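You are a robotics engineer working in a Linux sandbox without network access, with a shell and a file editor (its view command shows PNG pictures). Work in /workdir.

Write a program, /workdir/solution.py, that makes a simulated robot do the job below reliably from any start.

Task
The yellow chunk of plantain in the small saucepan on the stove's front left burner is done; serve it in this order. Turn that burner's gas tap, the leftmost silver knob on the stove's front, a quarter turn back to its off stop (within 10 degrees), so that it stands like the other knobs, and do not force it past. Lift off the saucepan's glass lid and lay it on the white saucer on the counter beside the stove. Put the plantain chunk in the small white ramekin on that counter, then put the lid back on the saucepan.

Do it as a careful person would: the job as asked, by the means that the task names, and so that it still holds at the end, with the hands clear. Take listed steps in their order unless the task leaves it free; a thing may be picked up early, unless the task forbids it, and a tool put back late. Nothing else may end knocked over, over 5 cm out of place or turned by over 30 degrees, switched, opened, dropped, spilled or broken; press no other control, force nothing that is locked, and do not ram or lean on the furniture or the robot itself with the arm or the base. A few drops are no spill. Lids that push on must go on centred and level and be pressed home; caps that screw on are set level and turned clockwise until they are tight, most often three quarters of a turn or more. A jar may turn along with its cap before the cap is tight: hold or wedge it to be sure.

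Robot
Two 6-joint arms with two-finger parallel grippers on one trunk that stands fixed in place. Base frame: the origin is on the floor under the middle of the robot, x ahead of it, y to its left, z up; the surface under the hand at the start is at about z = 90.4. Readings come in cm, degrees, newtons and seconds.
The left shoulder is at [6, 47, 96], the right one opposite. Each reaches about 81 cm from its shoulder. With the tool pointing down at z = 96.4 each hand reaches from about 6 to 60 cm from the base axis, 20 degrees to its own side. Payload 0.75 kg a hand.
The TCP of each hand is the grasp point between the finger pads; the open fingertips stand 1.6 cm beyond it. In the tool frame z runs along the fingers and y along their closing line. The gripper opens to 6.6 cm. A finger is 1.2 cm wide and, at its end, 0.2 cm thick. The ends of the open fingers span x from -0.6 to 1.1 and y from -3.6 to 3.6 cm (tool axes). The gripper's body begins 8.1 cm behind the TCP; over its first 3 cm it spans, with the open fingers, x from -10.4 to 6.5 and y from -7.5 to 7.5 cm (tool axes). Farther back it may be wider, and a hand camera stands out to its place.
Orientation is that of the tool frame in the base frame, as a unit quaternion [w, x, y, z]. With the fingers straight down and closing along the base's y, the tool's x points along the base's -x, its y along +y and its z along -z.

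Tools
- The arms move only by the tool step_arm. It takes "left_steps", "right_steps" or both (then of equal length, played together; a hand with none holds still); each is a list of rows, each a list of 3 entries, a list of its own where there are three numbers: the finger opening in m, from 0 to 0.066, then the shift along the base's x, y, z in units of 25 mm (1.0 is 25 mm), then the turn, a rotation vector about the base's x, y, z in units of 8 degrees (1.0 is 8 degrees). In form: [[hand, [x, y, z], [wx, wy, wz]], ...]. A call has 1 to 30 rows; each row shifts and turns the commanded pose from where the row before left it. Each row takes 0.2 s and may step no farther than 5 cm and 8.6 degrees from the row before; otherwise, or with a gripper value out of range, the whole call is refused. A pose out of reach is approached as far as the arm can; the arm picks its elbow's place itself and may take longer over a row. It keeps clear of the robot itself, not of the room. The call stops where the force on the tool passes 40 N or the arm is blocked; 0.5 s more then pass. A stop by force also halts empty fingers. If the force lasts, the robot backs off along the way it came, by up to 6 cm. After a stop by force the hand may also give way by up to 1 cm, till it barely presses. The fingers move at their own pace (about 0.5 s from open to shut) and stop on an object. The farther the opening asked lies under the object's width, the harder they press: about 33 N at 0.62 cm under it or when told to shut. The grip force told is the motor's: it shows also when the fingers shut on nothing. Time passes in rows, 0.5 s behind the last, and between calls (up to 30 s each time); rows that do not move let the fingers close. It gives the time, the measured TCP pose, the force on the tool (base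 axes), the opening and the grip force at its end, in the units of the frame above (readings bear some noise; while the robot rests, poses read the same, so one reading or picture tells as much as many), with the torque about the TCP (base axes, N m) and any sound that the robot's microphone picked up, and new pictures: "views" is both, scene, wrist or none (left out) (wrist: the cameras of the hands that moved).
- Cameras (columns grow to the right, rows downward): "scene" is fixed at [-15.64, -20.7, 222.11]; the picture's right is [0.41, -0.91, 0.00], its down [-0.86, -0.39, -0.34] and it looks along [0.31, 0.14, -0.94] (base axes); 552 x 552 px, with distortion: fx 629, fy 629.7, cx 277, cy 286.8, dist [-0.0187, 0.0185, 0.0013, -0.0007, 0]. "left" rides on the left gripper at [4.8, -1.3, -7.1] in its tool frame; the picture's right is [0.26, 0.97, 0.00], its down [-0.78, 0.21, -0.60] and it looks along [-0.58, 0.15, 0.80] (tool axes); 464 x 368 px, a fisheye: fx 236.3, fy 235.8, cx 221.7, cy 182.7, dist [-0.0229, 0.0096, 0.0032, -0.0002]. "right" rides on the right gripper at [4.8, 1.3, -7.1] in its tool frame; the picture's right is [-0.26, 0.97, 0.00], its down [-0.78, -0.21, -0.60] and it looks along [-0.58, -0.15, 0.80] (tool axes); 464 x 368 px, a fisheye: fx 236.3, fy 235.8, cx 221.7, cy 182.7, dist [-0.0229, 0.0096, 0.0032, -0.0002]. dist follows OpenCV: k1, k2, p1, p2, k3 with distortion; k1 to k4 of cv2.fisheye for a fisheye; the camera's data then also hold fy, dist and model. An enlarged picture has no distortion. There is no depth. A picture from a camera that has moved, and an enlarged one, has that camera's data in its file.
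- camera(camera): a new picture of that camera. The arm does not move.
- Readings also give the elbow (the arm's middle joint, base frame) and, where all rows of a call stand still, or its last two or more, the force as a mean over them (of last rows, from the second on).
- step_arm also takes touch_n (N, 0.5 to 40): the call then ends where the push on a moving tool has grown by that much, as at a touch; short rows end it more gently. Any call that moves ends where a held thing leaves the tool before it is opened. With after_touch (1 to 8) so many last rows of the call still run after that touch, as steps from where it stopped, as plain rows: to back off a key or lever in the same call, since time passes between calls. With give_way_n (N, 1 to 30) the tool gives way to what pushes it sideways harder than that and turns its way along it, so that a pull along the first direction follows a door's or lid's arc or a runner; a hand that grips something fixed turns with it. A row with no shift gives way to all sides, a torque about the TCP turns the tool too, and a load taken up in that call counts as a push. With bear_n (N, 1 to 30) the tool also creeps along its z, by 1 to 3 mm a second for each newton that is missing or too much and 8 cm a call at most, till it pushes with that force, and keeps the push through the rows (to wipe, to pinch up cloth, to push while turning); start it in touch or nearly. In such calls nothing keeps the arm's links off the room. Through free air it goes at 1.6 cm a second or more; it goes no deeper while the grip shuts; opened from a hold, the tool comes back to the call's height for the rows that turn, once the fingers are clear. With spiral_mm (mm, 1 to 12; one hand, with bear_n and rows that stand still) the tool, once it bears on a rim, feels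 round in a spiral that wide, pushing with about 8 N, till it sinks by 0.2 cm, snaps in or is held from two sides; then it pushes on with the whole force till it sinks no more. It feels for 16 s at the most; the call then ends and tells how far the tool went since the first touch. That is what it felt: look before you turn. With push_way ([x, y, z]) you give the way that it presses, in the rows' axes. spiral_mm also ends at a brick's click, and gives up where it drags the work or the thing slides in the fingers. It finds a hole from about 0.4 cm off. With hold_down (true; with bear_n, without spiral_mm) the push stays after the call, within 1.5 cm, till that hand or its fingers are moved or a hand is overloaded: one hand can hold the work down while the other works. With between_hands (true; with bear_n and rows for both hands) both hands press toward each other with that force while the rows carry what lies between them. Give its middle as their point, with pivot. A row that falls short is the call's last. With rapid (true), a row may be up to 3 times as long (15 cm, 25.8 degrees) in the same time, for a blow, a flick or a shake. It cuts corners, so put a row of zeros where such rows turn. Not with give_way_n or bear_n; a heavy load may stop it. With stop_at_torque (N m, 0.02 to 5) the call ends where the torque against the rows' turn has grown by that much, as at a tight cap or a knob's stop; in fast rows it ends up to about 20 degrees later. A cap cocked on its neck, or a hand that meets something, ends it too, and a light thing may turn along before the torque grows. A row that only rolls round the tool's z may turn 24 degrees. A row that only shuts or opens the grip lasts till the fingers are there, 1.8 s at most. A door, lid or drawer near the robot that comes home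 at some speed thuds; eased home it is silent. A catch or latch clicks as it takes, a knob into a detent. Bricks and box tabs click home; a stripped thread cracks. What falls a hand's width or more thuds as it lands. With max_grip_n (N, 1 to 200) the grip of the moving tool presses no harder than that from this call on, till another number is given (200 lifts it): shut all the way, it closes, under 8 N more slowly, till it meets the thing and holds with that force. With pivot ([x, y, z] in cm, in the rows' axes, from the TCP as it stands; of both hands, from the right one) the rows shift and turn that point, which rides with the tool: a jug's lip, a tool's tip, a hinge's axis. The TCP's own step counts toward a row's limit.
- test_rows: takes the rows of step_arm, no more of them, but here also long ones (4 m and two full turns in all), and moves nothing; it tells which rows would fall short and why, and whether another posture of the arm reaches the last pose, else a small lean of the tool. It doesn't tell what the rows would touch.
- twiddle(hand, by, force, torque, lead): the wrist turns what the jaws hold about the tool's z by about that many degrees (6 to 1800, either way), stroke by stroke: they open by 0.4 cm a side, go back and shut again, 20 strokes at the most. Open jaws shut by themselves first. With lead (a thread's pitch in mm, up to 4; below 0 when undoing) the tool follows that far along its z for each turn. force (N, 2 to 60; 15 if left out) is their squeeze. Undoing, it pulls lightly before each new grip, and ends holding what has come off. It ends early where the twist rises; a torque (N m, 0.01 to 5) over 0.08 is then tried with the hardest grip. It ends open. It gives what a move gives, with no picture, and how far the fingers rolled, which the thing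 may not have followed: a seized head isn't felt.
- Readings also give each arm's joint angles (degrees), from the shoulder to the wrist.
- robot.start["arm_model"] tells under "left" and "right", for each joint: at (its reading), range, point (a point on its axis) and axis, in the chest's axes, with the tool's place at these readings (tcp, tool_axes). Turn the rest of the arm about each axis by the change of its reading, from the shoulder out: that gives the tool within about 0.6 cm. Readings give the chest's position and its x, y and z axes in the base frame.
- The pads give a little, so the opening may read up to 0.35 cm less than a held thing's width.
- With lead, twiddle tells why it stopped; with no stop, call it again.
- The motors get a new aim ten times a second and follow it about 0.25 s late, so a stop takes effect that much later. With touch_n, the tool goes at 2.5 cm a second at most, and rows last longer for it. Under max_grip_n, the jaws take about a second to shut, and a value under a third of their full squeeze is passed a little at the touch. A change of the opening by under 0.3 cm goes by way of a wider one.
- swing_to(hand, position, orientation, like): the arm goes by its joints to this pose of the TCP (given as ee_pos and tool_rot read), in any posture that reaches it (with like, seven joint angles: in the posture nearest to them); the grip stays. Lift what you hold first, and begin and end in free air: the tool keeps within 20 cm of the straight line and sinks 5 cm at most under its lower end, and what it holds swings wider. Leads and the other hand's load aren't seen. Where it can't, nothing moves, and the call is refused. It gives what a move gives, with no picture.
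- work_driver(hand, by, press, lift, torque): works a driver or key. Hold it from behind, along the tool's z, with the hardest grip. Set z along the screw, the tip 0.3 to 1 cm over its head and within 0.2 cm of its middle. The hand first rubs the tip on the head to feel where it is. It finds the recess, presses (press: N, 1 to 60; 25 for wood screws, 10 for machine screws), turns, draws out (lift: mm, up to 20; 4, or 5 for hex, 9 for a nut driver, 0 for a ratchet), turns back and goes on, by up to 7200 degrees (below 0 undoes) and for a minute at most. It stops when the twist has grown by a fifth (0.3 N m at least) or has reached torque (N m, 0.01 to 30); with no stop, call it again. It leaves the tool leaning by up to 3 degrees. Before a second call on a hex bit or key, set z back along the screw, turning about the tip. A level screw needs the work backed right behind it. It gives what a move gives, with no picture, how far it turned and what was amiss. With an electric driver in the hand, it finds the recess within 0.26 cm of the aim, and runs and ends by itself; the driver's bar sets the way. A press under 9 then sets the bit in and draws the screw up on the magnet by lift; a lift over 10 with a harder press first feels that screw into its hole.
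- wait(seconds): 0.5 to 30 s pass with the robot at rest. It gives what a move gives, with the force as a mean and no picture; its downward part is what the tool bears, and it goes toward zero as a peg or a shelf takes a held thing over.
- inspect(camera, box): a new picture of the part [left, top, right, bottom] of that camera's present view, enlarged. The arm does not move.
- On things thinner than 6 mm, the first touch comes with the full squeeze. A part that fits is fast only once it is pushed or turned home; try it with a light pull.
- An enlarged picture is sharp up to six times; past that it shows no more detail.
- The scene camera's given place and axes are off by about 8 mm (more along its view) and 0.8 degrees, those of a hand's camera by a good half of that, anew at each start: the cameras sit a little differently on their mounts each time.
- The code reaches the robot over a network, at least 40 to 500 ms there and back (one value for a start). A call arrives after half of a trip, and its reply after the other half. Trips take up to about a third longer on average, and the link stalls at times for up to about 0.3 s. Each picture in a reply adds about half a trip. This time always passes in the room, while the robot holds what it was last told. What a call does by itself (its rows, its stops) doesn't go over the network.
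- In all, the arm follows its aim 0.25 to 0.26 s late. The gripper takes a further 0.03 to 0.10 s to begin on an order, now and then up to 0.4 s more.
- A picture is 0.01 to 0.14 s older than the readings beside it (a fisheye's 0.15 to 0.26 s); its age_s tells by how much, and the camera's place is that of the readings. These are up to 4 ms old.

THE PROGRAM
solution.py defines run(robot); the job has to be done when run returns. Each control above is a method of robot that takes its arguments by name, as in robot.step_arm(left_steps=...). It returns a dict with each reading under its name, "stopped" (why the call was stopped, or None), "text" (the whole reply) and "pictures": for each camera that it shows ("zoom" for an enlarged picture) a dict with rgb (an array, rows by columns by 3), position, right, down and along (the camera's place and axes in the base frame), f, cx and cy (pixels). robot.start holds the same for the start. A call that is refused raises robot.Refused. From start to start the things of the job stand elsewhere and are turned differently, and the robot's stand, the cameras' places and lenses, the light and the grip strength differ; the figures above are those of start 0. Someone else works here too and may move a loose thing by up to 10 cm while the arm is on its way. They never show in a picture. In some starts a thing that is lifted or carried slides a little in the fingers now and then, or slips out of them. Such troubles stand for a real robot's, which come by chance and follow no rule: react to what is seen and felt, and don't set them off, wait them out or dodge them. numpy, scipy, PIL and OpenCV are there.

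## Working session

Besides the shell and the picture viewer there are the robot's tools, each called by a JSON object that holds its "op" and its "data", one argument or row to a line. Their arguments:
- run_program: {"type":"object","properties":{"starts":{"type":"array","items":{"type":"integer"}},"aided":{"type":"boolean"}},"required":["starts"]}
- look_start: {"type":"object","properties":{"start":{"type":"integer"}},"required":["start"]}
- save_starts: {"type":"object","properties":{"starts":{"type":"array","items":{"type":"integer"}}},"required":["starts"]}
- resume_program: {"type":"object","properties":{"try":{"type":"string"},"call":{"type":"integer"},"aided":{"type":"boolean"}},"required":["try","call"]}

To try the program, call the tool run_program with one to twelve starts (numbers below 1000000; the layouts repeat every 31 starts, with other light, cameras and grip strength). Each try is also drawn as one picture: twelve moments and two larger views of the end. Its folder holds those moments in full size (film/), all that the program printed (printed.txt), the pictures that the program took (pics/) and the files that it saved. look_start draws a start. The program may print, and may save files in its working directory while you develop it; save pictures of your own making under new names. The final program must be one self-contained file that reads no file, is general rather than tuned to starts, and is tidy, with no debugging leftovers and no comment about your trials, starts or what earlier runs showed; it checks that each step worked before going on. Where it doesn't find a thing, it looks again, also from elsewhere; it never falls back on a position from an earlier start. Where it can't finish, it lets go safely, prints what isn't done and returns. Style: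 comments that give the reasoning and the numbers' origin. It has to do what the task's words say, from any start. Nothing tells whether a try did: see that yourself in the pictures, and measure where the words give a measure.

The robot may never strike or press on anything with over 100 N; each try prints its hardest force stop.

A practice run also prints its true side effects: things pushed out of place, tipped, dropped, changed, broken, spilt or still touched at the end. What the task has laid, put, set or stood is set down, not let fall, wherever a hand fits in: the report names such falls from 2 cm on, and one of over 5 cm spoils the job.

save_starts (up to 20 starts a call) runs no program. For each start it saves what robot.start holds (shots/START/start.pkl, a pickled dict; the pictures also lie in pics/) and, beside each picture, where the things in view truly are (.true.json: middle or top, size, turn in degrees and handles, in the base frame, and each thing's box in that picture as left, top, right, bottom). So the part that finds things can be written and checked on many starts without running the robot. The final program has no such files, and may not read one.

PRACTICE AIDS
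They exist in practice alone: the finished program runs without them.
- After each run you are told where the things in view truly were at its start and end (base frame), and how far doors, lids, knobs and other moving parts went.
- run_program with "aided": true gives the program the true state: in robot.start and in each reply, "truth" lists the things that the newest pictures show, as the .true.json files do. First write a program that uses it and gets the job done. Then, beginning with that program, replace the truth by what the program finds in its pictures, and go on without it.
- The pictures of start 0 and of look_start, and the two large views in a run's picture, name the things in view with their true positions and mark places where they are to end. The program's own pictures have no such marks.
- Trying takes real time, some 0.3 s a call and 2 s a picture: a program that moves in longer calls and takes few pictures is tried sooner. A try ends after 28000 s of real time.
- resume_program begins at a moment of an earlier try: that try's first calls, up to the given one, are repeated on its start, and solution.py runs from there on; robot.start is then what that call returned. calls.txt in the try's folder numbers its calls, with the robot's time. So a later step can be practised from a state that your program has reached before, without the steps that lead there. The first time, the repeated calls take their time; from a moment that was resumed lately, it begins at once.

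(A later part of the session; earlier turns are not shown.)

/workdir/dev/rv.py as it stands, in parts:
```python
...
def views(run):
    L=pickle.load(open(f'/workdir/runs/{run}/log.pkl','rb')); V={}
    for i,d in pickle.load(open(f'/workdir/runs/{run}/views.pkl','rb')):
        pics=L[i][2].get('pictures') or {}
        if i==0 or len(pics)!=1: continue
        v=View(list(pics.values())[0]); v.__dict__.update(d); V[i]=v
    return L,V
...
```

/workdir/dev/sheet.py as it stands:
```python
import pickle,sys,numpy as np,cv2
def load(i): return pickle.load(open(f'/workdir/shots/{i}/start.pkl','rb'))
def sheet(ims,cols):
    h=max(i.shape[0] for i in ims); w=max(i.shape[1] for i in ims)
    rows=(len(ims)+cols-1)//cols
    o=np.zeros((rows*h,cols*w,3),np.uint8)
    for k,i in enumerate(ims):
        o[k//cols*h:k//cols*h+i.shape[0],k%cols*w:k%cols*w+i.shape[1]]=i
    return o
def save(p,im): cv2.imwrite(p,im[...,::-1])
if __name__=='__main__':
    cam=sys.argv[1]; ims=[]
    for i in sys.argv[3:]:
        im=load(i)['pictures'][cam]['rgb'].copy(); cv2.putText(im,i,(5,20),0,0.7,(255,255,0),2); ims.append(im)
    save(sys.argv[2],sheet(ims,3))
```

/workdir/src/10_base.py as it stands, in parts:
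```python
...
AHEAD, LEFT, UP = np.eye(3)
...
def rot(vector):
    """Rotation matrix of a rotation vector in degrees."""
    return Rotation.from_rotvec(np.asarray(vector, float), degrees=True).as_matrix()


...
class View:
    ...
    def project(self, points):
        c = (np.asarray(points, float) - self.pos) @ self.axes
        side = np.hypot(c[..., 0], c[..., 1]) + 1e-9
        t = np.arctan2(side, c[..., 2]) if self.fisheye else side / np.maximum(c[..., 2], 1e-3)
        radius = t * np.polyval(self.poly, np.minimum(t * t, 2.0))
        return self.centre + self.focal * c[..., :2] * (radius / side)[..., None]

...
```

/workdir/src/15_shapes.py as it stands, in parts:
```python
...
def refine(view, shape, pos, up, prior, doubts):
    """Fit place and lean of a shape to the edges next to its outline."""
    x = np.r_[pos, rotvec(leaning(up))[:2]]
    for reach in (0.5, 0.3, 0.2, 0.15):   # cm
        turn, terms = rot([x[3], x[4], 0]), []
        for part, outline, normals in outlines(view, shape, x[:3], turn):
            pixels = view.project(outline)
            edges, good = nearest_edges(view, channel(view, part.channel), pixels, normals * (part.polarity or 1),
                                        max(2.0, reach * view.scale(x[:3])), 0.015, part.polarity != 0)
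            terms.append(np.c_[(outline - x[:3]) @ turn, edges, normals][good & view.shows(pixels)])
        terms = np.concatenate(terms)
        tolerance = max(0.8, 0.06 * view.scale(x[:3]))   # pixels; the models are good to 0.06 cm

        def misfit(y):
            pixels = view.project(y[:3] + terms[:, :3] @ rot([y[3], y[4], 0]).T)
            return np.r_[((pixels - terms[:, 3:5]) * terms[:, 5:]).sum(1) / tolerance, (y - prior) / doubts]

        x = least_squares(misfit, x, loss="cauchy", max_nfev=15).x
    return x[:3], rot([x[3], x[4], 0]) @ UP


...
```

```bash
cd /workdir && cat src/40_cook.py src/90_run.py dev/build.sh dev/rec.py
```

```text
# ---------------------------------------------------------------- lid and plantain

# Measured heights and places (cm).
COUNTER = 90.0
BURNER = np.array([14.5, -3.4, 15.1])   # from the tap's pivot to the underside of the lid on its pan
SEAT = {"saucepan": 0.0, "ramekin": 5.0, "saucer": 1.1}   # the lid's underside over each thing's own place
PINCH = 4.65        # TCP over the lid's underside: just under the widest part of its knob
PAN_FLOOR = -6.7    # from the pan's place
RAMEKIN_FLOOR = 0.4
CHUNK_MIDDLE = 1.7  # over what the plantain stands on
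# The least contrast of an outline that counts as the thing itself.
SURE = {"lid": 0.45, "saucepan": 0.35, "saucer": 0.45, "ramekin": 0.45}


def cover_lid(view, lid):
    """Mark what the knob and the steel band of a held lid hide; the glass can be seen through."""
    turn = leaning(lid.up)
    for part in (LID_HEAD, LID_STEM):
        view.cover(lid.pos + part @ turn.T)
    band = (lid.pos + lathe((6.93, 0.93), (5.9, 1.09), (5.9, 0.0)) @ turn.T).reshape(3, 48, 3)
    for i in range(0, 48, 2):
        view.cover(band[:, [i - 2, i - 1, i]].reshape(-1, 3))


def yellow_patches(view):
    """Middle and area, in pixels, of each strongly yellow patch, the largest first."""
    r, g, b = np.moveaxis(view.smooth, 2, 0)
    mask = (g - b > 0.5 * g + 8) & (r < 1.6 * g)
    return sorted(((blob.mean(0), len(blob)) for blob in blobs(mask, 20)), key=lambda patch: -patch[1])


class Cook:
    """Keeps track of where the things are, and moves the lid and the plantain."""

    def __init__(self, robot):
        self.robot = robot
        self.right, self.left = Arm(robot, "right"), Arm(robot, "left")
        self.places = {}
        self.lid_up = UP
        self.lid_on = "saucepan"
        self.scene_shift = np.zeros(3)

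    # ---- finding things

    def take_stock(self, pivot):
        """Find the things in the first scene picture; the lid on its burner shows that camera's error."""
        burner = pivot + BURNER
        view = View(self.robot.start["pictures"]["scene"])
        lid = spot(view, "lid", burner, 6.0, 0.1, 0.1)
        trace("stock", burner, lid)
        if lid.score > SURE["lid"]:
            self.scene_shift = burner - lid.pos
        self.places = {"saucepan": burner, "lid": burner}
        view.pos = view.pos + self.scene_shift
        for name in ("saucer", "ramekin"):
            seen = spot(view, name, at_height(burner + [7, 31, 0], COUNTER), 30.0, 0.1, 0.1)
            trace("stock", name, seen)
            self.places[name] = seen.pos

    def survey(self, *names):
        """Look for things with the scene camera; returns whether all were seen."""
        view = View(self.robot.camera(camera="scene")["pictures"]["scene"])
        view.pos = view.pos + self.scene_shift
        found = 0
        for name in names:
            seen = spot(view, name, self.places[name], 14.0, 0.1, 0.1)
            trace("survey", name, seen.pos, float(seen.score), seen.pos - self.places[name])
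            if seen.score > SURE[name]:
                self.places[name] = seen.pos
                found += 1
        return found == len(names)

    def sight(self, arm, view, name, radius=3.0):
        """Find a thing near its last place in a hand camera's picture; returns the sighting or None."""
        seen = spot(view, name, self.places[name], radius, up=self.lid_up if name == "lid" else UP)
        trace("sight", name, seen.pos, "lean", np.degrees(seen.up[:2]), float(seen.score), "moved", seen.pos - self.places[name])
        if seen.score < SURE[name]:
            return None
        self.places[name] = seen.pos
        return seen

    # ---- moving about

    def travel(self, arm, pos, axes, hang):
        """Go to a pose, no higher than it takes for what hangs `hang` cm under the TCP to clear everything.

        A change of direction lets the soft joints drop the hand by up to 2 cm,
        so the way keeps 3 cm clear and is taken in short legs.
        """
        def over(point):
            top = self.places["saucepan"][2] + (5.5 if self.lid_on == "saucepan" else 0.8)
            ramp = max(0.0, apart(point, self.places["saucepan"]) - 17.0)   # two radii and a margin
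            floor = COUNTER + (10.5 if self.lid_on == "ramekin" else 5.0)
            return at_height(point, max(point[2], max(top - ramp, floor) + 3.0 + hang))

        start, first = arm.pos, arm.axes
        turn = rotvec(axes @ first.T)
        legs = int(np.ceil(apart(start, pos) / 9.0))
        if apart(start, pos) > 6.0:
            if over(start)[2] > start[2] + 1.0:
                arm.go(arm.in_reach(over(start), first), first, pace=1.5, within=1.0)
            for share in np.arange(1, legs + 1) / legs:
                between = rot(share * turn) @ first
                arm.go(arm.in_reach(over(start + share * (pos - start)), between), between, pace=2.0)
        arm.go(arm.in_reach(pos, axes), axes, pace=1.5, within=0.8)

    def park(self, arm):
        if norm(arm.pos - arm.home) > 3.0:
            arm.go(arm.in_reach(at_height(arm.pos, max(arm.pos[2], 113.0)), arm.axes))
            arm.go(arm.home, FINGERS_DOWN)

    # ---- the lid

    def lid_tilt(self, arm, *names):
        """The tilt at which an arm can lift the lid off each of the places."""
        seats = [self.places[name] + (SEAT.get(name, 0.0) + PINCH) * UP for name in names]
        return arm.tilt_for(*[seat + (7.0 if seat[2] > 103 else 3.0) * UP for seat in seats])

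    def plan_lid(self, goal):
        """Which arm takes the lid where next, and at what tilt.

        Only the right arm reaches the pan. Where the saucer is too far for it,
        the ramekin, which both reach, holds the lid while the arms change.
        """
        arms, plans = (self.right, self.left), []
        onward = min(self.lid_tilt(arm, "ramekin", goal) for arm in arms)
        for arm in arms:
            direct, halfway = self.lid_tilt(arm, "lid", goal), self.lid_tilt(arm, "lid", "ramekin")
            plans.append((direct, direct, arm, goal))
            if self.lid_on != "ramekin":
                plans.append((45.5 + max(halfway, onward) / 10, halfway, arm, "ramekin"))
        cost, tilt, arm, stop = min(plans, key=lambda plan: plan[0])
        trace("plan", arm.side, stop, tilt, [(p[0], p[2].side, p[3]) for p in plans])
        if cost == np.inf:
            raise Failed(f"no arm reaches both the lid and the {goal}")
        return arm, stop, tilt

    def pinch_pose(self, arm, tilt, back):
        axes = leaning(self.lid_up) @ arm.facing(self.places["lid"], tilt)
        return self.places["lid"] + PINCH * self.lid_up - back * axes[:, 2], axes

    def see_lid(self, arm):
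        seen = self.sight(arm, arm.look(), "lid")
        if seen is None:
            raise Failed("the lid was not where it had been")
        self.lid_up = seen.up
        if self.lid_on in ("saucepan", "ramekin"):
            self.places["lid"], self.lid_up = arm.level_by(seen), UP

    def held_lid(self, arm, view):
        """The lid in the fingers: its place and its up in the tool frame."""
        guess = arm.pos + arm.axes @ self.hold[0]
        lid = spot(view, "lid", guess, 1.0, 0.6, 5.0, arm.axes @ self.hold[1])
        trace("held", arm.axes.T @ (lid.pos - arm.pos), "lean", np.degrees(lid.up[:2]), float(lid.score), arm.width)
        if lid.score < SURE["lid"] - 0.1 or not 3.0 < arm.width < 4.5:
            raise Failed("the lid is not in the fingers")
        self.hold = arm.axes.T @ (lid.pos - arm.pos), arm.axes.T @ lid.up
        cover_lid(view, lid)

    def take_lid(self, arm, tilt):
        arm.grip(OPEN)
        self.travel(arm, *self.pinch_pose(arm, tilt, 10.0), hang=2.2)
        self.see_lid(arm)
        for back in (5.5, 2.5):
            pos, axes = self.pinch_pose(arm, tilt, back)
            arm.go(pos, axes, pace=1.0)
            self.see_lid(arm)
        if not arm.close_in(*self.pinch_pose(arm, tilt, 0.0)):
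            raise Failed("the fingers did not get round the lid's knob")
        trace("at knob", arm.pos - self.pinch_pose(arm, tilt, 0.0)[0])
        arm.grip(0, max_grip_n=200)
        self.hold = arm.axes.T @ (-PINCH * self.lid_up), arm.axes.T @ self.lid_up
        self.held_lid(arm, arm.look())
        if self.lid_on:
            self.places[self.lid_on] = at_height(self.places[self.lid_on] if self.lid_on != "saucepan" else self.places["lid"],
                                                 self.places["lid"][2] - SEAT[self.lid_on])
        self.lid_on = None
        arm.go(arm.in_reach(arm.pos + 3.0 * UP, arm.axes), pace=0.7, within=1.0)

    def seat_pose(self, arm, name, tilt, above, back=0.0):
        """The pose that holds the lid level, `above` its seat on a thing and `back` toward the shoulder."""
        place = self.places[name]
        axes = arm.facing(place, tilt)
        axes = leaning(axes @ self.hold[1]).T @ axes
        out = unit(at_height(place - arm.shoulder, 0))
        inward = np.cross(UP, out) * np.sign(arm.shoulder[1]) * (-1 if name == "saucepan" else 1)
        return place + (SEAT[name] + above) * UP + 0.2 * above * inward - back * out - axes @ self.hold[0], axes

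    def lay_lid(self, arm, name, tilt):
        self.travel(arm, *self.seat_pose(arm, name, tilt, 7.0, 4.0), hang=PINCH)
        for above in (7.0, 4.5, 2.7):
            view = arm.look()
            self.held_lid(arm, view)
            seen = self.sight(arm, view, name)
            if seen is None and above > 5:
                raise Failed(f"the {name} was not where it had been")
            pos, axes = self.seat_pose(arm, name, tilt, above - 0.0 if above > 5 else above)
            arm.go(arm.in_reach(pos, axes), axes, pace=1.0)
        view = arm.look()
        self.held_lid(arm, view)
        self.sight(arm, view, name)
        pos, axes = self.seat_pose(arm, name, tilt, 1.2)
        pos = at_height(self.seat_pose(arm, name, tilt, 0.0)[0], pos[2])
        arm.go(pos, axes, pace=0.5)
        trace("over seat", arm.pos - pos)
        arm.play(np.zeros((6, 3)), np.zeros((6, 3)), bear_n=2, push_way=[0, 0, -1])
        trace("on seat", arm.pos - pos + 1.2 * UP)
        arm.grip(OPEN)
        self.places["lid"], self.lid_up = arm.pos + arm.axes @ self.hold[0], UP
        arm.shift(-3.0 * arm.axes[:, 2], pace=1.0)
        arm.go(arm.in_reach(arm.pos - 5.0 * arm.axes[:, 2], arm.axes), pace=1.5)
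        seen = self.sight(arm, arm.look(), "lid")
        self.lid_on, self.lid_up = name, seen.up
        trace("laid", name, seen.pos - self.places[name] - SEAT[name] * UP, np.degrees(seen.up[:2]))

    def bring_lid(self, goal):
        while self.lid_on != goal:
            self.survey(*[name for name in ("saucer", "ramekin") if name != self.lid_on])
            arm, stop, tilt = self.plan_lid(goal)
            self.park(self.left if arm is self.right else self.right)
            if not arm.calibrate():
                raise Failed("camera")
            self.take_lid(arm, tilt)
            self.lay_lid(arm, stop, tilt)

    # ---- the plantain

    def serve_plantain(self):
        arm = self.right
        self.park(self.left)
        pan = self.places["saucepan"]
        tilt = arm.tilt_for(pan + 7.0 * UP)
        axes = arm.facing(pan, tilt)
        self.travel(arm, pan + 8.0 * UP, axes, hang=2.2)
        arm.grip(5.4)
        for above in (8.0, 4.0, 0.5):
            if above < 8:
                arm.go(arm.in_reach(at_height(chunk, pan[2] + above), axes), axes, pace=1.0)
            view = arm.look()
            if above > 3:
                pan = self.places["saucepan"] = arm.level_by(self.sight(arm, view, "saucepan"))
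                view = arm.look()
            patches = yellow_patches(view)
            chunk = at_height(view.on_level(patches[0][0], pan[2] + PAN_FLOOR + 3.0), pan[2] + PAN_FLOOR + CHUNK_MIDDLE)
            trace("chunk", chunk, chunk - pan, patches[:3], patches[0][1] / view.scale(chunk) ** 2)
        pos = chunk - axes @ (TIP - [0, 0, 0.3])
        arm.go(pos + 1.6 * UP, axes, pace=0.7)
        trace("at chunk", arm.close_in(pos, axes), arm.pos - pos)
        trace("width", arm.grip(0, max_grip_n=12))
        hold = arm.axes.T @ (chunk - arm.pos)
        arm.go(arm.in_reach(at_height(arm.pos, pan[2] + 5.0), axes), pace=1.0)
        ramekin = self.places["ramekin"]
        tilt = arm.tilt_for(ramekin + 8.0 * UP)
        trace("tilt", tilt)

        def pose(above):
            axes = arm.facing(self.places["ramekin"], tilt)
            out = unit(at_height(axes[:, 2], 0))
            middle = self.places["ramekin"] + (RAMEKIN_FLOOR + CHUNK_MIDDLE + 0.4 + 0.035 * tilt + above) * UP + 0.025 * tilt * out
            return middle - axes @ hold, axes

        pos, axes = pose(9.0)
        self.travel(arm, pos - 3.0 * unit(at_height(axes[:, 2], 0)), axes, hang=3.0)
        for above in (7.0, 4.5, 2.0):
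            view = arm.look()
            view.cover(arm.pos + arm.axes @ hold + lathe((2.3, -2.3), (2.3, 2.3)))
            seen = self.sight(arm, view, "ramekin")
            pos, axes = pose(above)
            arm.go(arm.in_reach(pos, axes), axes, pace=1.0)
        trace("at ramekin", arm.close_in(*pose(0.0)), arm.pos - pose(0.0)[0])
        arm.grip(arm.width + 0.9)
        arm.shift(-4.0 * arm.axes[:, 2], pace=1.0)
        arm.go(arm.in_reach(arm.pos - 6.0 * arm.axes[:, 2], arm.axes), pace=1.5)
        view = arm.look()
        self.sight(arm, view, "ramekin")
        patches = yellow_patches(view)
        trace("served", view.on_level(patches[0][0], self.places["ramekin"][2] + 3.4) - self.places["ramekin"], patches[:3])


def run(robot):
    cook = Cook(robot)
    cook.take_stock(turn_off_tap(cook.right))
    cook.bring_lid("saucer")
    cook.serve_plantain()
    cook.bring_lid("saucepan")
    cook.park(cook.right)
#!/bin/bash
cd /workdir; cat src/*.py > dev/prog.py
if [ "$1" = dev ]; then cat dev/prog.py $2 dev/rec.py > solution.py; else python3 dev/strip.py dev/prog.py > solution.py; fi
printf '\ndef trace(*a):\n    if VERBOSE: print(*[round(float(x),2) if isinstance(x,float) else x for x in a])\nVERBOSE=True\nnp.set_printoptions(precision=2, suppress=True, linewidth=200)\n' >> dev/prog.py
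python3 -m py_compile solution.py

import pickle as _pickle, sys as _sys, traceback as _tb, builtins as _b
np.set_printoptions(precision=2, suppress=True, linewidth=200)
_LOG=[]; _TXT=[]
def trace(*a):
    s=' '.join(('%.2f'%x if isinstance(x,float) else str(x)) for x in a)
    _TXT.append('#%d '%(len(_LOG)-1)+s)
class _Rec:
    def __init__(s,r): s._r=r; s.start=r.start; s.Refused=r.Refused; _LOG.append(('start',{},r.start,''))
    def __getattr__(s,n):
        f=getattr(s._r,n)
        def g(**k):
            who='>'.join(x.name for x in _tb.extract_stack()[:-1] if x.filename==_tb.extract_stack()[-1].filename and x.name not in('run','_run','<module>'))
            r=f(**k); _LOG.append((n,k,r,who))
            if r.get('stopped'): trace('STOP',r['stopped'],who)
            for l in r['text'].split('\n'):
                if 'sound' in l or 'heard' in l: trace('SOUND',l)
            return r
        return g
_run=run
_VIEWS=[]
_vi=View.__init__
def _vinit(s,p): _vi(s,p); _VIEWS.append((len(_LOG)-1,s))
View.__init__=_vinit
def run(robot):
    try: _run(_Rec(robot))
    except Exception:
        trace('EXC',_tb.format_exc()); raise
    finally:
        open('trace.txt','w').write('\n'.join(_TXT)+'\n')
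        _pickle.dump(_LOG,open('log.pkl','wb'))
        _pickle.dump([(i,{k:x for k,x in v.__dict__.items() if k not in('rgb','smooth','grey','log','channels')}) for i,v in _VIEWS],open('views.pkl','wb'))
```

```bash
cd /workdir && cut -c1-210 runs/011_start0/trace.txt; cat runs/011_start0/printed.txt | tail -20; ls runs/011_start0
```

```text
#3 tap [ 29.05 -27.16  85.41  -2.31   1.08  -0.31  91.44] 0.52 4 2
#5 mount right [ 0.21 -0.04  0.38] 0.81
#6 tap [ 28.44 -26.76  85.15   0.68  -0.88   1.02  89.45] 0.19 3 5
#9 tap [ 28.42 -26.79  85.11   0.02  -0.04  -0.56  90.1 ] 0.14 3 2
#11 tap [ 28.4  -26.83  85.06   0.04   0.05  -0.05  89.34] 0.10 3 6
#18 tap [ 28.36 -26.92  85.    -0.17   0.62  -0.41  24.34] 0.40 3 4
#21 tap [ 28.46 -26.9   84.98   0.06   0.55   0.02  24.37] 0.27 3 4
#24 tap [ 28.47 -26.88  84.97  -0.08  -0.18   0.29  23.57] 6.16 2 2
#25 there True [ 0.   -0.02 -0.07] 3.37
#27 twist 1.07
#32 tap [ 28.46 -26.89  85.09  -0.11  -1.18  -0.07  -0.09] 0.51 3 5
#34 stock [ 42.96 -30.29 100.19] Sighting(pos=array([ 43.09, -32.34, 102.21]), up=array([-0.,  0.,  1.]), score=np.float64(0.9114745306590247))
#34 stock saucer Sighting(pos=array([53.28, -3.91, 90.05]), up=array([-0.,  0.,  1.]), score=np.float64(0.9878774881362915))
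#34 stock ramekin Sighting(pos=array([34.56, -2.06, 93.46]), up=array([-0.,  0.,  1.]), score=np.float64(0.9225828647613525))
#35 survey saucer [53.25 -3.91 90.1 ] 0.99 [-0.03 -0.    0.05]
#35 survey ramekin [34.55 -2.06 93.46] 0.92 [-0. -0.  0.]
#35 plan right saucer 31 [(31, 'right', 'saucer'), (48.6, 'right', 'ramekin'), (inf, 'left', 'saucer'), (inf, 'left', 'ramekin')]
#41 sight lid [ 43.92 -30.96 100.78] lean [-2.27  0.63] 0.78 moved [ 0.96 -0.67  0.59]
#43 sight lid [ 43.41 -30.72 100.63] lean [-0.33 -0.15] 0.73 moved [-0.01  0.1   0.05]
#45 sight lid [ 43.38 -30.69 100.61] lean [0.13 0.13] 0.84 moved [ 0.03  0.05 -0.  ]
#46 at knob [ 0.02 -0.02  0.05]
#48 held [ 2.43 -0.02  4.  ] lean [0.43 0.01] 0.71 3.89
#56 held [2.44 0.   3.99] lean [ 0.31 -0.1 ] 0.68 3.89
#56 sight saucer [54.25 -3.59 90.33] lean [-0.38  0.85] 0.77 moved [1.   0.31 0.23]
#58 held [ 2.4  -0.01  4.04] lean [-0.64 -0.63] 0.64 3.89
#58 sight saucer [54.56 -3.45 90.11] lean [-0.13 -0.5 ] 0.74 moved [ 0.31  0.14 -0.22]
#60 held [ 2.41 -0.03  4.02] lean [-0.62  0.  ] 0.70 3.89
#60 sight saucer [54.36 -3.45 90.26] lean [-0.75  0.73] 0.61 moved [-0.2   0.    0.14]
#62 held [ 2.41 -0.    4.04] lean [0.55 0.23] 0.52 3.89
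#62 sight saucer [54.02 -3.43 90.54] lean [ 0.04 -0.76] 0.23 moved [-0.34  0.02  0.29]
#63 over seat [-0.11 -0.16 -0.04]
#64 on seat [0.17 0.13 0.31]
#68 sight lid [54.31 -3.52 91.67] lean [1.59 0.8 ] 0.76 moved [-0.23 -0.25 -0.04]
#68 laid saucer [-0.05 -0.08  0.32] [1.59 0.8 ]
#74 sight saucepan [ 43.36 -30.74 100.38] lean [-1.    0.88] 0.85 moved [-0.04 -0.06 -0.24]
#75 chunk [ 43.36 -30.56  95.38] [ 0.14  0.06 -5.  ] [(array([219.8 ,  79.57]), 1279)] 9.47
#77 sight saucepan [ 43.31 -30.64 100.28] lean [ 0.35 -0.41] 0.82 moved [ 0.09 -0.03 -0.1 ]
#78 chunk [ 43.45 -30.6   95.28] [ 0.12  0.07 -5.  ] [(array([218.58, 100.32]), 2073)] 9.88
#80 chunk [ 43.47 -30.62  95.28] [ 0.14  0.05 -5.  ] [(array([219.65, 118.93]), 2846)] 9.43
#82 at chunk True [ 0.02 -0.07 -0.11]
#83 width 3.35
#84 tilt 8
#91 sight ramekin [37.98 -1.51 93.6 ] lean [-23.63  -0.82] 0.69 moved [3.43 0.55 0.14]
#93 sight ramekin [36.61 -1.12 90.55] lean [-0.36 -0.64] 0.54 moved [-1.37  0.39 -3.05]
#95 sight ramekin [36.63 -0.96 90.35] lean [ 0.58 -0.95] 0.76 moved [ 0.02  0.16 -0.2 ]
#98 at ramekin True [-0.04  0.06 -0.35]
#102 sight ramekin [36.55 -1.14 90.38] lean [0.61 0.55] 0.87 moved [-0.08 -0.18  0.03]
#102 served [0.16 0.15 3.4 ] [(array([228.38, 128.65]), 1468)]
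#103 survey ramekin [41.04  7.19 90.37] 0.58 [ 4.49  8.34 -0.01]
#103 plan right saucepan 33 [(33, 'right', 'saucepan'), (49.0, 'right', 'ramekin'), (inf, 'left', 'saucepan'), (49.9, 'left', 'ramekin')]
#108 sight lid [54.16 -3.45 91.64] lean [1.9  0.38] 0.77 moved [-0.14  0.08 -0.04]
#110 sight lid [54.17 -3.47 91.66] lean [2.06 0.33] 0.74 moved [ 0.01 -0.02  0.02]
#112 sight lid [54.23 -3.42 91.68] lean [ 1.59 -0.11] 0.72 moved [0.06 0.05 0.03]
#113 at knob [-0.06 -0.13 -0.09]
#115 held [ 2.37 -0.03  3.9 ] lean [1.93 0.26] 0.53 3.87
#124 held [ 2.35 -0.05  3.89] lean [-0.38  0.12] 0.73 3.87
#124 sight saucepan [ 43.   -30.56 100.49] lean [-0.09 -0.45] 0.73 moved [-0.34  0.11  0.21]
#126 held [ 2.35 -0.05  3.89] lean [0.37 0.19] 0.74 3.87
#126 sight saucepan [ 42.95 -30.54 100.49] lean [-0.42 -0.55] 0.58 moved [-0.04  0.02  0.  ]
#128 held [ 2.36 -0.05  3.89] lean [-0.68 -0.71] 0.75 3.87
#128 sight saucepan [ 43.26 -30.44 100.4 ] lean [0.48 0.63] 0.52 moved [ 0.3   0.1  -0.09]
#130 held [ 2.35 -0.05  3.89] lean [-0.28  0.06] 0.74 3.87
#130 sight saucepan [ 43.07 -30.6  100.43] lean [-0.14 -0.33] 0.39 moved [-0.19 -0.16  0.04]
#131 over seat [ 0.07 -0.    0.07]
#132 on seat [ 0.05 -0.02  0.36]
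#136 sight lid [ 43.02 -30.66 100.61] lean [ 0.78 -0.33] 0.79 moved [-0.12 -0.03 -0.17]
#136 laid saucepan [-0.05 -0.07  0.18] [ 0.78 -0.33]
calls.txt
film
film.png
log.pkl
pics
printed.txt
solution.py
trace.txt
views.pkl
```

```bash
cd /workdir && cut -c1-200 runs/011_start22/trace.txt; nproc; cat dev/rv.py dev/draw.py dev/lg.py
```

```text
#3 tap [ 39.15 -17.41  85.53  -1.19   1.29   0.8   93.51] 0.29 2 6
#5 mount right [-0.62  0.3   0.03] 0.81
#6 tap [ 39.03 -16.66  85.48   0.77   0.74  -1.53  89.03] 0.78 3 7
#10 tap [ 39.05 -16.53  85.5    0.24  -0.17   0.18  89.86] 0.28 3 5
#12 tap [ 39.12 -16.52  85.38   0.11  -0.32   0.19  89.91] 0.16 3 3
#19 tap [ 39.24 -16.43  85.68  -1.8   -1.8    0.32  25.5 ] 2.71 3 5
#23 tap [ 39.28 -16.58  85.56   1.74   0.13  -0.87  24.33] 6.68 2 2
#26 tap [ 39.33 -16.6   85.52  -0.15   0.13   0.24  24.55] 6.11 3 3
#28 there True [ 0.08 -0.12 -0.05] 3.40
#30 twist 1.07
#35 tap [ 38.96 -16.53  85.59   0.61   1.23   0.09  -0.  ] 1.12 3 7
#37 stock [ 53.46 -19.93 100.69] Sighting(pos=array([ 53.04, -20.46, 103.19]), up=array([-0.01,  0.  ,  1.  ]), score=np.float64(0.9164570735051082))
#37 stock saucer Sighting(pos=array([62.54, 14.67, 92.32]), up=array([-0.,  0.,  1.]), score=np.float64(0.9687778949737549))
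#37 stock ramekin Sighting(pos=array([46.41,  7.43, 92.87]), up=array([-0.,  0.,  1.]), score=np.float64(0.9590924978256226))
#38 survey saucer [62.54 14.67 92.32] 0.97 [-0. -0.  0.]
#38 survey ramekin [46.41  7.43 92.87] 0.96 [-0.    0.    0.01]
#38 plan right ramekin 45 [(inf, 'right', 'saucer'), (50.0, 'right', 'ramekin'), (inf, 'left', 'saucer'), (inf, 'left', 'ramekin')]
#44 sight lid [ 53.35 -21.06 100.05] lean [0.84 1.97] 0.79 moved [-0.11 -1.12 -0.65]
#46 sight lid [ 53.52 -20.47 100.27] lean [ 0.03 -0.14] 0.80 moved [-0.01  0.17  0.04]
#48 sight lid [ 53.47 -20.34 100.28] lean [-0.16 -0.35] 0.79 moved [-0.05  0.15  0.01]
#50 at knob [0.05 0.05 0.08]
#52 held [ 3.54 -0.03  3.24] lean [ 0.09 -0.13] 0.65 3.87
#60 held [ 3.58 -0.01  3.21] lean [-0.24  1.06] 0.60 3.87
#60 sight ramekin [47.43  6.97 90.07] lean [-0.2   0.62] 0.53 moved [ 1.02 -0.46 -2.8 ]
#62 held [ 3.55 -0.01  3.24] lean [ 0.31 -0.3 ] 0.67 3.87
#62 sight ramekin [47.32  7.1  90.08] lean [-0.13  0.45] 0.51 moved [-0.11  0.13  0.01]
#64 held [ 3.52 -0.02  3.31] lean [-0.    0.04] 0.65 3.87
#64 sight ramekin [47.56  7.34 89.61] lean [ 1.18 -1.04] 0.42 moved [ 0.24  0.24 -0.47]
#66 held [ 3.54 -0.03  3.26] lean [1.   0.65] 0.65 3.87
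#66 sight ramekin [45.91  6.96 91.15] lean [7.  1.5] 0.45 moved [-1.41 -0.14  1.07]
#67 over seat [ 0.13  0.14 -1.04]
#68 on seat [-0.    0.09 -1.08]
#72 sight lid [46.    6.81 95.06] lean [0.23 0.53] 0.78 moved [ 0.09 -0.22 -0.12]
#72 laid ramekin [ 0.09 -0.16 -1.09] [0.23 0.53]
#73 survey saucer [62.54 14.68 92.32] 0.97 [-0.    0.01  0.  ]
#73 plan left saucer 35 [(inf, 'right', 'saucer'), (35, 'left', 'saucer')]
#76 mount left [0.8  0.15 0.02] 0.99
#84 sight lid [45.91  6.46 95.15] lean [2.   0.74] 0.81 moved [-0.09 -0.34  0.09]
#86 sight lid [46.26  6.6  95.13] lean [-0.61  0.05] 0.76 moved [-0.09 -0.03 -0.1 ]
#88 sight lid [46.16  6.46 94.96] lean [ 0.09 -0.1 ] 0.69 moved [-0.   -0.14 -0.14]
#90 at knob [ 0.07 -0.04  0.07]
#92 held [ 2.82 -0.03  3.69] lean [-0.37  0.27] 0.63 3.83
#98 held [ 2.81 -0.02  3.64] lean [0.31 0.03] 0.71 3.83
#98 sight saucer [63.68 14.71 90.09] lean [-1.39  0.11] 0.81 moved [ 1.14  0.04 -2.23]
#100 held [ 2.82 -0.02  3.66] lean [ 0.07 -0.32] 0.69 3.83
#100 sight saucer [63.73 14.48 89.96] lean [-0.92  0.32] 0.69 moved [ 0.05 -0.24 -0.13]
#102 held [ 2.82 -0.01  3.66] lean [-0.39 -0.17] 0.66 3.83
#102 sight saucer [63.48 14.4  90.01] lean [-1.89 -0.33] 0.60 moved [-0.25 -0.08  0.05]
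#104 held [ 2.83 -0.02  3.65] lean [0.34 0.19] 0.64 3.83
#104 sight saucer [63.98 14.22 89.88] lean [ 1.62 -0.49] 0.33 moved [ 0.5  -0.18 -0.13]
#105 over seat [ 0.06 -0.14 -0.27]
#106 on seat [ 0.2  -0.23  0.29]
#110 sight lid [63.07 14.7  91.48] lean [ 3.64 -1.4 ] 0.85 moved [-0.59  0.62  0.06]
#110 laid saucer [-0.41  0.3   0.37] [ 3.64 -1.4 ]
#118 sight saucepan [ 53.63 -20.9  100.44] lean [ 1.34 -0.86] 0.77 moved [ 0.18 -0.52  0.18]
#119 chunk [ 53.95 -21.17  95.46] [ 0.14 -0.16 -5.  ] [(array([192.99,  42.4 ]), 1320)] 8.84
#121 sight saucepan [ 53.59 -20.86 100.04] lean [-2.68  2.6 ] 0.73 moved [-0.22  0.15 -0.43]
#122 chunk [ 53.58 -20.63  95.08] [ 0.2   0.03 -5.  ] [(array([205.13,  59.51]), 1943), (array([225.7 ,  41.63]), 27)] 9.13
#124 chunk [ 53.65 -20.57  95.08] [ 0.27  0.09 -5.  ] [(array([213.59, 102.47]), 3497), (array([197.13,  43.96]), 23)] 8.83
#127 at chunk False [0.03 0.11 1.34]
#128 width 3.35
#129 tilt 37
#136 sight ramekin [46.89  7.19 90.31] lean [ 0.18 -1.63] 0.58 moved [0.98 0.23 0.34]
#138 sight ramekin [46.98  7.2  90.21] lean [ 0.37 -2.06] 0.58 moved [ 0.08  0.01 -0.1 ]
#140 sight ramekin [46.96  7.07 90.16] lean [ 0.57 -0.57] 0.58 moved [-0.02 -0.14 -0.04]
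#142 at ramekin True [ 0.04 -0.15 -0.12]
#146 sight ramekin [46.78  6.94 90.25] lean [ 0.75 -1.2 ] 0.79 moved [-0.18 -0.13  0.08]
#146 served [0.64 0.81 3.4 ] [(array([218.68,  88.89]), 966)]
#147 survey ramekin [46.1   7.47 93.28] 0.93 [-0.68  0.52  3.03]
#147 plan left ramekin 34 [(inf, 'right', 'saucepan'), (inf, 'right', 'ramekin'), (inf, 'left', 'saucepan'), (50.0, 'left', 'ramekin')]
#157 sight lid [63.15 14.76 91.52] lean [ 3.51 -1.37] 0.84 moved [0.08 0.06 0.04]
#159 sight lid [63.09 14.68 91.49] lean [ 3.39 -1.61] 0.85 moved [-0.06 -0.08 -0.03]
#161 sight lid [63.12 14.6  91.4 ] lean [ 2.94 -1.61] 0.80 moved [ 0.03 -0.09 -0.09]
#162 at knob [-0.06  0.13  0.09]
#164 held [ 2.57 -0.07  3.92] lean [ 3.65 -1.18] 0.65 3.91
#172 held [ 2.56 -0.07  3.93] lean [-0.58 -0.28] 0.71 3.91
#172 sight ramekin [46.82  7.75 91.31] lean [-11.88   4.33] 0.55 moved [ 0.72  0.28 -1.96]
#174 held [ 2.55 -0.06  3.94] lean [-1.28  1.43] 0.76 3.91
#174 sight ramekin [47.37  6.85 90.53] lean [-2.2   0.56] 0.72 moved [ 0.54 -0.9  -0.78]
#176 held [ 2.55 -0.07  3.94] lean [-0.44  0.43] 0.74 3.91
#176 sight ramekin [47.23  6.72 90.25] lean [-0.5  0. ] 0.73 moved [-0.13 -0.13 -0.29]
#178 held [ 2.55 -0.07  3.93] lean [-0.29  0.02] 0.75 3.91
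#178 sight ramekin [47.17  6.71 90.27] lean [-0.49  0.08] 0.58 moved [-0.06 -0.01  0.02]
#179 over seat [-0.1  -0.01 -0.23]
#180 on seat [-0.15 -0.05 -0.1 ]
#184 sight lid [47.14  6.83 95.18] lean [-0.39  0.32] 0.81 moved [0.17 0.21 0.04]
#184 laid ramekin [-0.03  0.12 -0.09] [-0.39  0.32]
#185 survey saucer [63.67 14.91 90.32] 0.60 [0.19 0.51 0.02]
#185 plan right saucepan 42 [(42, 'right', 'saucepan'), (inf, 'left', 'saucepan')]
#193 sight lid [46.7   7.21 95.12] lean [ 1.92 -0.5 ] 0.81 moved [-0.45  0.38 -0.06]
#195 sight lid [47.01  7.19 95.05] lean [-0.12 -0.25] 0.82 moved [-0.09  0.08 -0.15]
#197 sight lid [46.93  7.19 95.05] lean [ 0.07 -0.03] 0.80 moved [-0.06  0.04  0.02]
#199 at knob [-0.05  0.21  0.12]
#201 held [ 3.33 -0.03  3.44] lean [0.21 0.12] 0.63 3.89
#208 held [ 3.26 -0.02  3.48] lean [-1.04 -0.19] 0.67 3.89
#208 sight saucepan [ 52.76 -20.55 100.62] lean [-0.92  1.91] 0.60 moved [-0.62  0.11  0.55]
#210 held [ 3.27 -0.04  3.46] lean [-1.6  -0.53] 0.70 3.89
#210 sight saucepan [ 53.11 -20.47 100.42] lean [-2.34  1.21] 0.56 moved [ 0.35  0.08 -0.21]
#212 held [ 3.26 -0.04  3.46] lean [-0.43 -0.42] 0.71 3.89
#212 sight saucepan [ 52.85 -20.19 100.37] lean [-1.99  3.07] 0.54 moved [-0.26  0.28 -0.05]
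#214 held [ 3.26 -0.04  3.46] lean [ 0.11 -0.38] 0.65 3.89
#214 sight saucepan [ 53.35 -20.39 100.04] lean [-1.1   0.38] 0.30 moved [ 0.5  -0.2  -0.33]
#215 over seat [-0.13  0.04 -0.07]
#216 on seat [ 0.07 -0.14  0.35]
#220 sight lid [ 53.15 -20.61 100.39] lean [0.38 0.15] 0.83 moved [ 0.22 -0.22 -0.3 ]
#220 laid saucepan [ 0.3  -0.42  0.02] [0.38 0.15]
2
import sys,pickle; sys.path.insert(0,'/workdir/dev')
from prog import *
import prog
from draw import draw
from sheet import sheet,save
def views(run):
    L=pickle.load(open(f'/workdir/runs/{run}/log.pkl','rb')); V={}
    for i,d in pickle.load(open(f'/workdir/runs/{run}/views.pkl','rb')):
        pics=L[i][2].get('pictures') or {}
        if i==0 or len(pics)!=1: continue
        v=View(list(pics.values())[0]); v.__dict__.update(d); V[i]=v
    return L,V
def true(L,i,name):
    for j in range(i,-1,-1):
        for t in L[j][2].get('truth') or []:
            if t['name']==name: return at_height(t['centre'],t['foot_top_z'][0])
def width(L,i,side='right'):
    for j in range(i,-1,-1):
        if side+'_grip_width' in L[j][2]: return L[j][2][side+'_grip_width']
import numpy as np,cv2
from prog import *
def draw(view,items,scale=1.5,label=''):
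    im=cv2.resize(view.rgb,None,fx=scale,fy=scale,interpolation=cv2.INTER_CUBIC)
    m=cv2.resize(view.free,im.shape[1::-1],interpolation=cv2.INTER_NEAREST)
    im[m==0]=(im[m==0]*0.7+np.array([0,0,60])).astype(np.uint8)
    for shape,pos,up,col in items:
        for part,o,_ in outlines(view,shape,pos,leaning(up)):
            for p in (view.project(o)+0.5)*scale-0.5: cv2.circle(im,(int(p[0]*16),int(p[1]*16)),16,col,-1,cv2.LINE_AA,4)
    cv2.putText(im,label,(5,15),0,0.5,(255,255,0),1)
    return im
import sys,pickle; sys.path.insert(0,'/workdir/dev')
import numpy as np,cv2,glob
from sheet import sheet,save
np.set_printoptions(precision=2,suppress=True,linewidth=200)
def log(run): return pickle.load(open(f'/workdir/runs/{run}/log.pkl','rb'))
def rows(run,a=0,b=999):
    for i,(n,k,r,who) in enumerate(log(run)):
        if not a<=i<=b or n not in('step_arm',): continue
        h='right' if 'right_steps' in k else 'left';S=k[h+'_steps'];d=np.sum([s[1] for s in S],0)*2.5;w=np.sum([s[2] for s in S],0)*8
        print(i,h[0],'>'.join(who.split('>')[-4:-1]).replace('>shift','').replace('>play',''),'d',d,'w%.0f'%np.linalg.norm(w),'p',r[h+'_ee_pos'],'F',r[h+'_wrist_force'],'g',r[h+'_grip_width'],r[h+'_grasp_force'],(r['stopped'] or '')[:60])
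def pics(run,idx=None,cols=4,scale=1.0,out='/workdir/dev/a.png'):
    ims=[]
    for i,(n,k,r,who) in enumerate(log(run)):
        if idx and i not in idx: continue
        for c,p in (r.get('pictures') or {}).items():
            im=cv2.resize(p['rgb'],None,fx=scale,fy=scale,interpolation=cv2.INTER_AREA);cv2.putText(im,f'{i} '+'>'.join(who.split('>')[-3:-1]),(5,15),0,0.45,(255,255,0),1);ims.append(im)
    save(out,sheet(ims,cols))
if __name__=='__main__':
    if sys.argv[1]=='rows': rows(sys.argv[2],*map(int,sys.argv[3:]))
    else: pics(sys.argv[2],[int(x) for x in sys.argv[5:]],int(sys.argv[3]),float(sys.argv[4]))
```

```bash
cd /workdir && cat > dev/t3.py <<'E'
from rv import *
L,V=views('011_start0')
ims=[]
for i in (74,77,124,126,128,130):
    v=V[i]
    im=cv2.resize(v.rgb,None,fx=1.6,fy=1.6,interpolation=cv2.INTER_CUBIC)[:430,60:680]
    cv2.putText(im,str(i),(5,15),0,0.5,(255,255,0),1); ims.append(im)
save('/workdir/dev/a.png',sheet(ims,3))
E
cd dev && python3 t3.py; tail -30 ../runs/011_start0/calls.txt | head -5; cut -c1-200 ../runs/011_start9/trace.txt | sed -n '14,200p'
```

```text
109 166.8 s step_arm
110 167.0 s camera
111 169.5 s step_arm
112 169.7 s camera
113 172.2 s step_arm
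#34 stock ramekin Sighting(pos=array([33.79,  5.63, 92.6 ]), up=array([-0.,  0.,  1.]), score=np.float64(1.0))
#35 survey saucer [49.7   5.98 91.15] 1.00 [-0.01 -0.    0.01]
#35 survey ramekin [33.79  5.64 92.6 ] 1.00 [-0.  0.  0.]
#35 plan right saucer 42 [(42, 'right', 'saucer'), (48.3, 'right', 'ramekin'), (inf, 'left', 'saucer'), (inf, 'left', 'ramekin')]
#41 sight lid [ 43.37 -20.38 100.82] lean [-0.53 -1.37] 0.85 moved [0.24 0.71 0.98]
#43 sight lid [ 43.34 -20.72 100.57] lean [-0.24 -0.3 ] 0.84 moved [ 0.08 -0.08 -0.08]
#45 sight lid [ 43.32 -20.88 100.54] lean [0.13 0.18] 0.80 moved [ 0.01 -0.11 -0.01]
#46 at knob [-0.1   0.02 -0.05]
#48 held [ 2.93 -0.02  3.54] lean [0.   0.05] 0.73 3.89
#56 held [2.93 0.29 3.39] lean [ 3.08 -1.85] 0.64 3.85
#56 sight saucer [51.13  6.23 90.16] lean [-2.34  0.87] 0.67 moved [ 1.43  0.25 -0.99]
#58 held [2.91 0.3  3.42] lean [-0.34 -0.44] 0.63 3.85
#58 sight saucer [51.4  6.3 90. ] lean [-0.88 -0.18] 0.61 moved [ 0.26  0.07 -0.16]
#60 held [2.93 0.29 3.41] lean [-0.04  0.17] 0.66 3.85
#60 sight saucer [51.24  6.19 90.01] lean [-2.5  -0.24] 0.62 moved [-0.15 -0.1   0.01]
#62 held [2.91 0.29 3.42] lean [-0.53 -0.44] 0.56 3.85
#62 sight saucer [51.45  6.19 89.91] lean [-1.91 -0.57] 0.46 moved [ 0.21 -0.01 -0.11]
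#63 over seat [-0.1   0.03 -0.26]
#64 on seat [-0.    0.17  0.48]
#68 sight lid [50.78  5.71 91.58] lean [2.57 2.85] 0.75 moved [-0.67 -0.57  0.37]
#68 laid saucer [-0.67 -0.48  0.57] [2.57 2.85]
#74 sight saucepan [ 43.12 -20.6  100.34] lean [-1.49 -1.15] 0.78 moved [-0.22  0.26 -0.21]
#75 chunk [ 43.02 -20.77  95.34] [ 0.12 -0.   -5.  ] [(array([216.03,  70.86]), 1292)] 9.31
#77 sight saucepan [ 43.13 -20.65 100.33] lean [2.53 0.23] 0.81 moved [ 0.23  0.11 -0.01]
#78 chunk [ 43.46 -20.66  95.34] [ 0.15 -0.02 -5.  ] [(array([215.47,  93.17]), 2056)] 9.48
#80 chunk [ 43.5  -20.7   95.34] [ 0.19 -0.06 -5.  ] [(array([207.58,  99.93]), 2692)] 9.59
#82 at chunk True [ 0.06 -0.03 -0.  ]
#83 width 3.37
#84 tilt 23
#90 sight ramekin [35.27  6.22 90.53] lean [-1.69 -0.32] 0.84 moved [ 1.48  0.59 -2.07]
#92 sight ramekin [35.33  6.27 90.35] lean [-2.14 -0.86] 0.79 moved [ 0.06  0.05 -0.18]
#94 sight ramekin [35.35  6.16 90.28] lean [-1.46  0.33] 0.73 moved [ 0.02 -0.11 -0.07]
#96 at ramekin True [ 0.16 -0.05  0.05]
#100 sight ramekin [35.28  6.2  90.34] lean [-1.56  0.  ] 0.92 moved [-0.07  0.04  0.06]
#100 served [0.73 0.79 3.4 ] [(array([220.17, 115.14]), 1370)]
#101 survey ramekin [34.53  5.55 90.39] 0.76 [-0.75 -0.65  0.05]
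#101 plan right saucepan 42 [(42, 'right', 'saucepan'), (49.7, 'right', 'ramekin'), (inf, 'left', 'saucepan'), (48.1, 'left', 'ramekin')]
#107 sight lid [51.01  5.6  91.67] lean [1.65 4.02] 0.75 moved [ 0.23 -0.11  0.09]
#109 sight lid [50.97  5.61 91.63] lean [1.34 3.46] 0.70 moved [-0.04  0.01 -0.03]
#111 sight lid [50.94  5.59 91.58] lean [1.36 3.68] 0.68 moved [-0.03 -0.03 -0.05]
#112 at knob [0.   0.19 0.02]
#114 held [3.23 0.   3.31] lean [1.81 3.98] 0.50 3.85
#123 held [ 3.19 -0.01  3.34] lean [0.14 0.2 ] 0.64 3.85
#123 sight saucepan [ 43.35 -20.92 100.51] lean [-2.23  0.58] 0.59 moved [ 0.04 -0.28  0.16]
#125 held [3.22 0.01 3.32] lean [-0.41 -0.28] 0.64 3.85
#125 sight saucepan [ 43.53 -20.87 100.44] lean [-1.49  1.06] 0.60 moved [ 0.18  0.05 -0.06]
#127 held [ 3.21 -0.01  3.32] lean [-0.89 -0.63] 0.64 3.85
#127 sight saucepan [ 43.17 -20.77 100.58] lean [-2.82  2.7 ] 0.48 moved [-0.36  0.1   0.14]
#129 held [ 3.21 -0.01  3.31] lean [ 0.25 -0.03] 0.71 3.85
#129 sight saucepan [ 43.42 -20.24 100.91] lean [ 1.07 -0.26] 0.29 moved [0.25 0.53 0.33]
#130 over seat [-0.01 -0.09  0.05]
#131 on seat [ 0.07 -0.22  0.31]
#135 sight lid [ 43.26 -20.98 100.69] lean [-0.39  0.99] 0.86 moved [ 0.    0.   -0.16]
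#135 laid saucepan [ 0.09 -0.21  0.11] [-0.39  0.99]
```

View /workdir/dev/a.png

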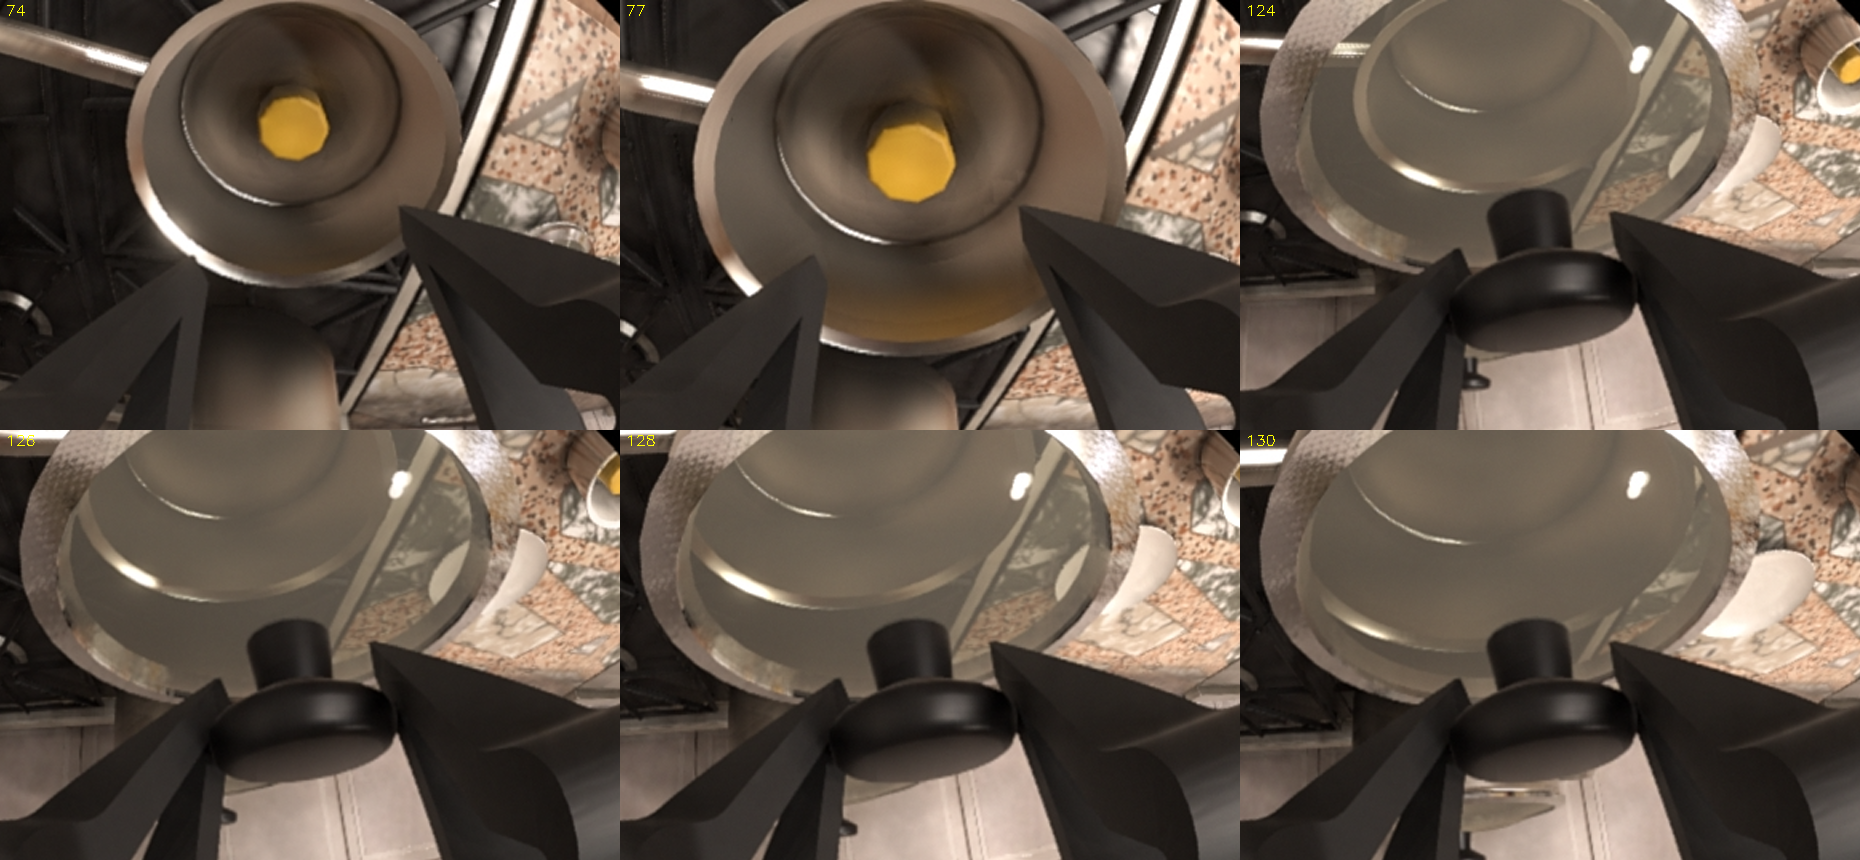

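```bash
cd /workdir && python3 - <<'E'
import re
s=open('src/15_shapes.py').read()
old=s[s.index("        def misfit(y):"):s.index("    return x[:3], rot([x[3], x[4], 0]) @ UP")]
new='''        weight = min(1.0, np.sqrt(16 / max(len(terms), 1)))   # neighbouring edge points err together

        def misfit(y):
            pixels = view.project(y[:3] + terms[:, :3] @ rot([y[3], y[4], 0]).T)
            off = ((pixels - terms[:, 3:5]) * terms[:, 5:]).sum(1) / tolerance
            return np.r_[weight * np.sign(off) * np.sqrt(np.log1p(off ** 2)), (y - prior) / doubts]   # stray edges count little

        x = least_squares(misfit, x, max_nfev=15).x
'''
s=s.replace(old,new).replace("# pixels; the models are good to 0.06 cm\n\n","# pixels; the models are good to 0.06 cm\n")
open('src/15_shapes.py','w').write(s)
E
dev/build.sh dev; cat > dev/t4.py <<'E'
# relative error of target vs held lid, against truth
from rv import *
import re,time
prog.VERBOSE=False
NAME={}
L,V=views('011_start0'); print([t['name'] for t in L[0][2]['truth']])
print([ (t['name'],t['centre'],t['foot_top_z']) for t in L[124][2]['truth']])
E
cd dev; python3 t4.py
```

```text
['front left burner knob', 'saucepan lid', 'saucer', 'fried plantain chunk', 'ramekin', 'saucepan', 'stew pot lid', 'oven knob', 'back left burner knob', 'stew pot', 'back right burner knob', 'spark button', 'front right burner knob', 'tall pot lid', 'tall pot']Traceback (most recent call last):
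  File "/workdir/dev/t4.py", line 7, in <module>
    print([ (t['name'],t['centre'],t['foot_top_z']) for t in L[124][2]['truth']])
                                   ~^^^^^^^^^^^^^^
KeyError: 'foot_top_z'
```

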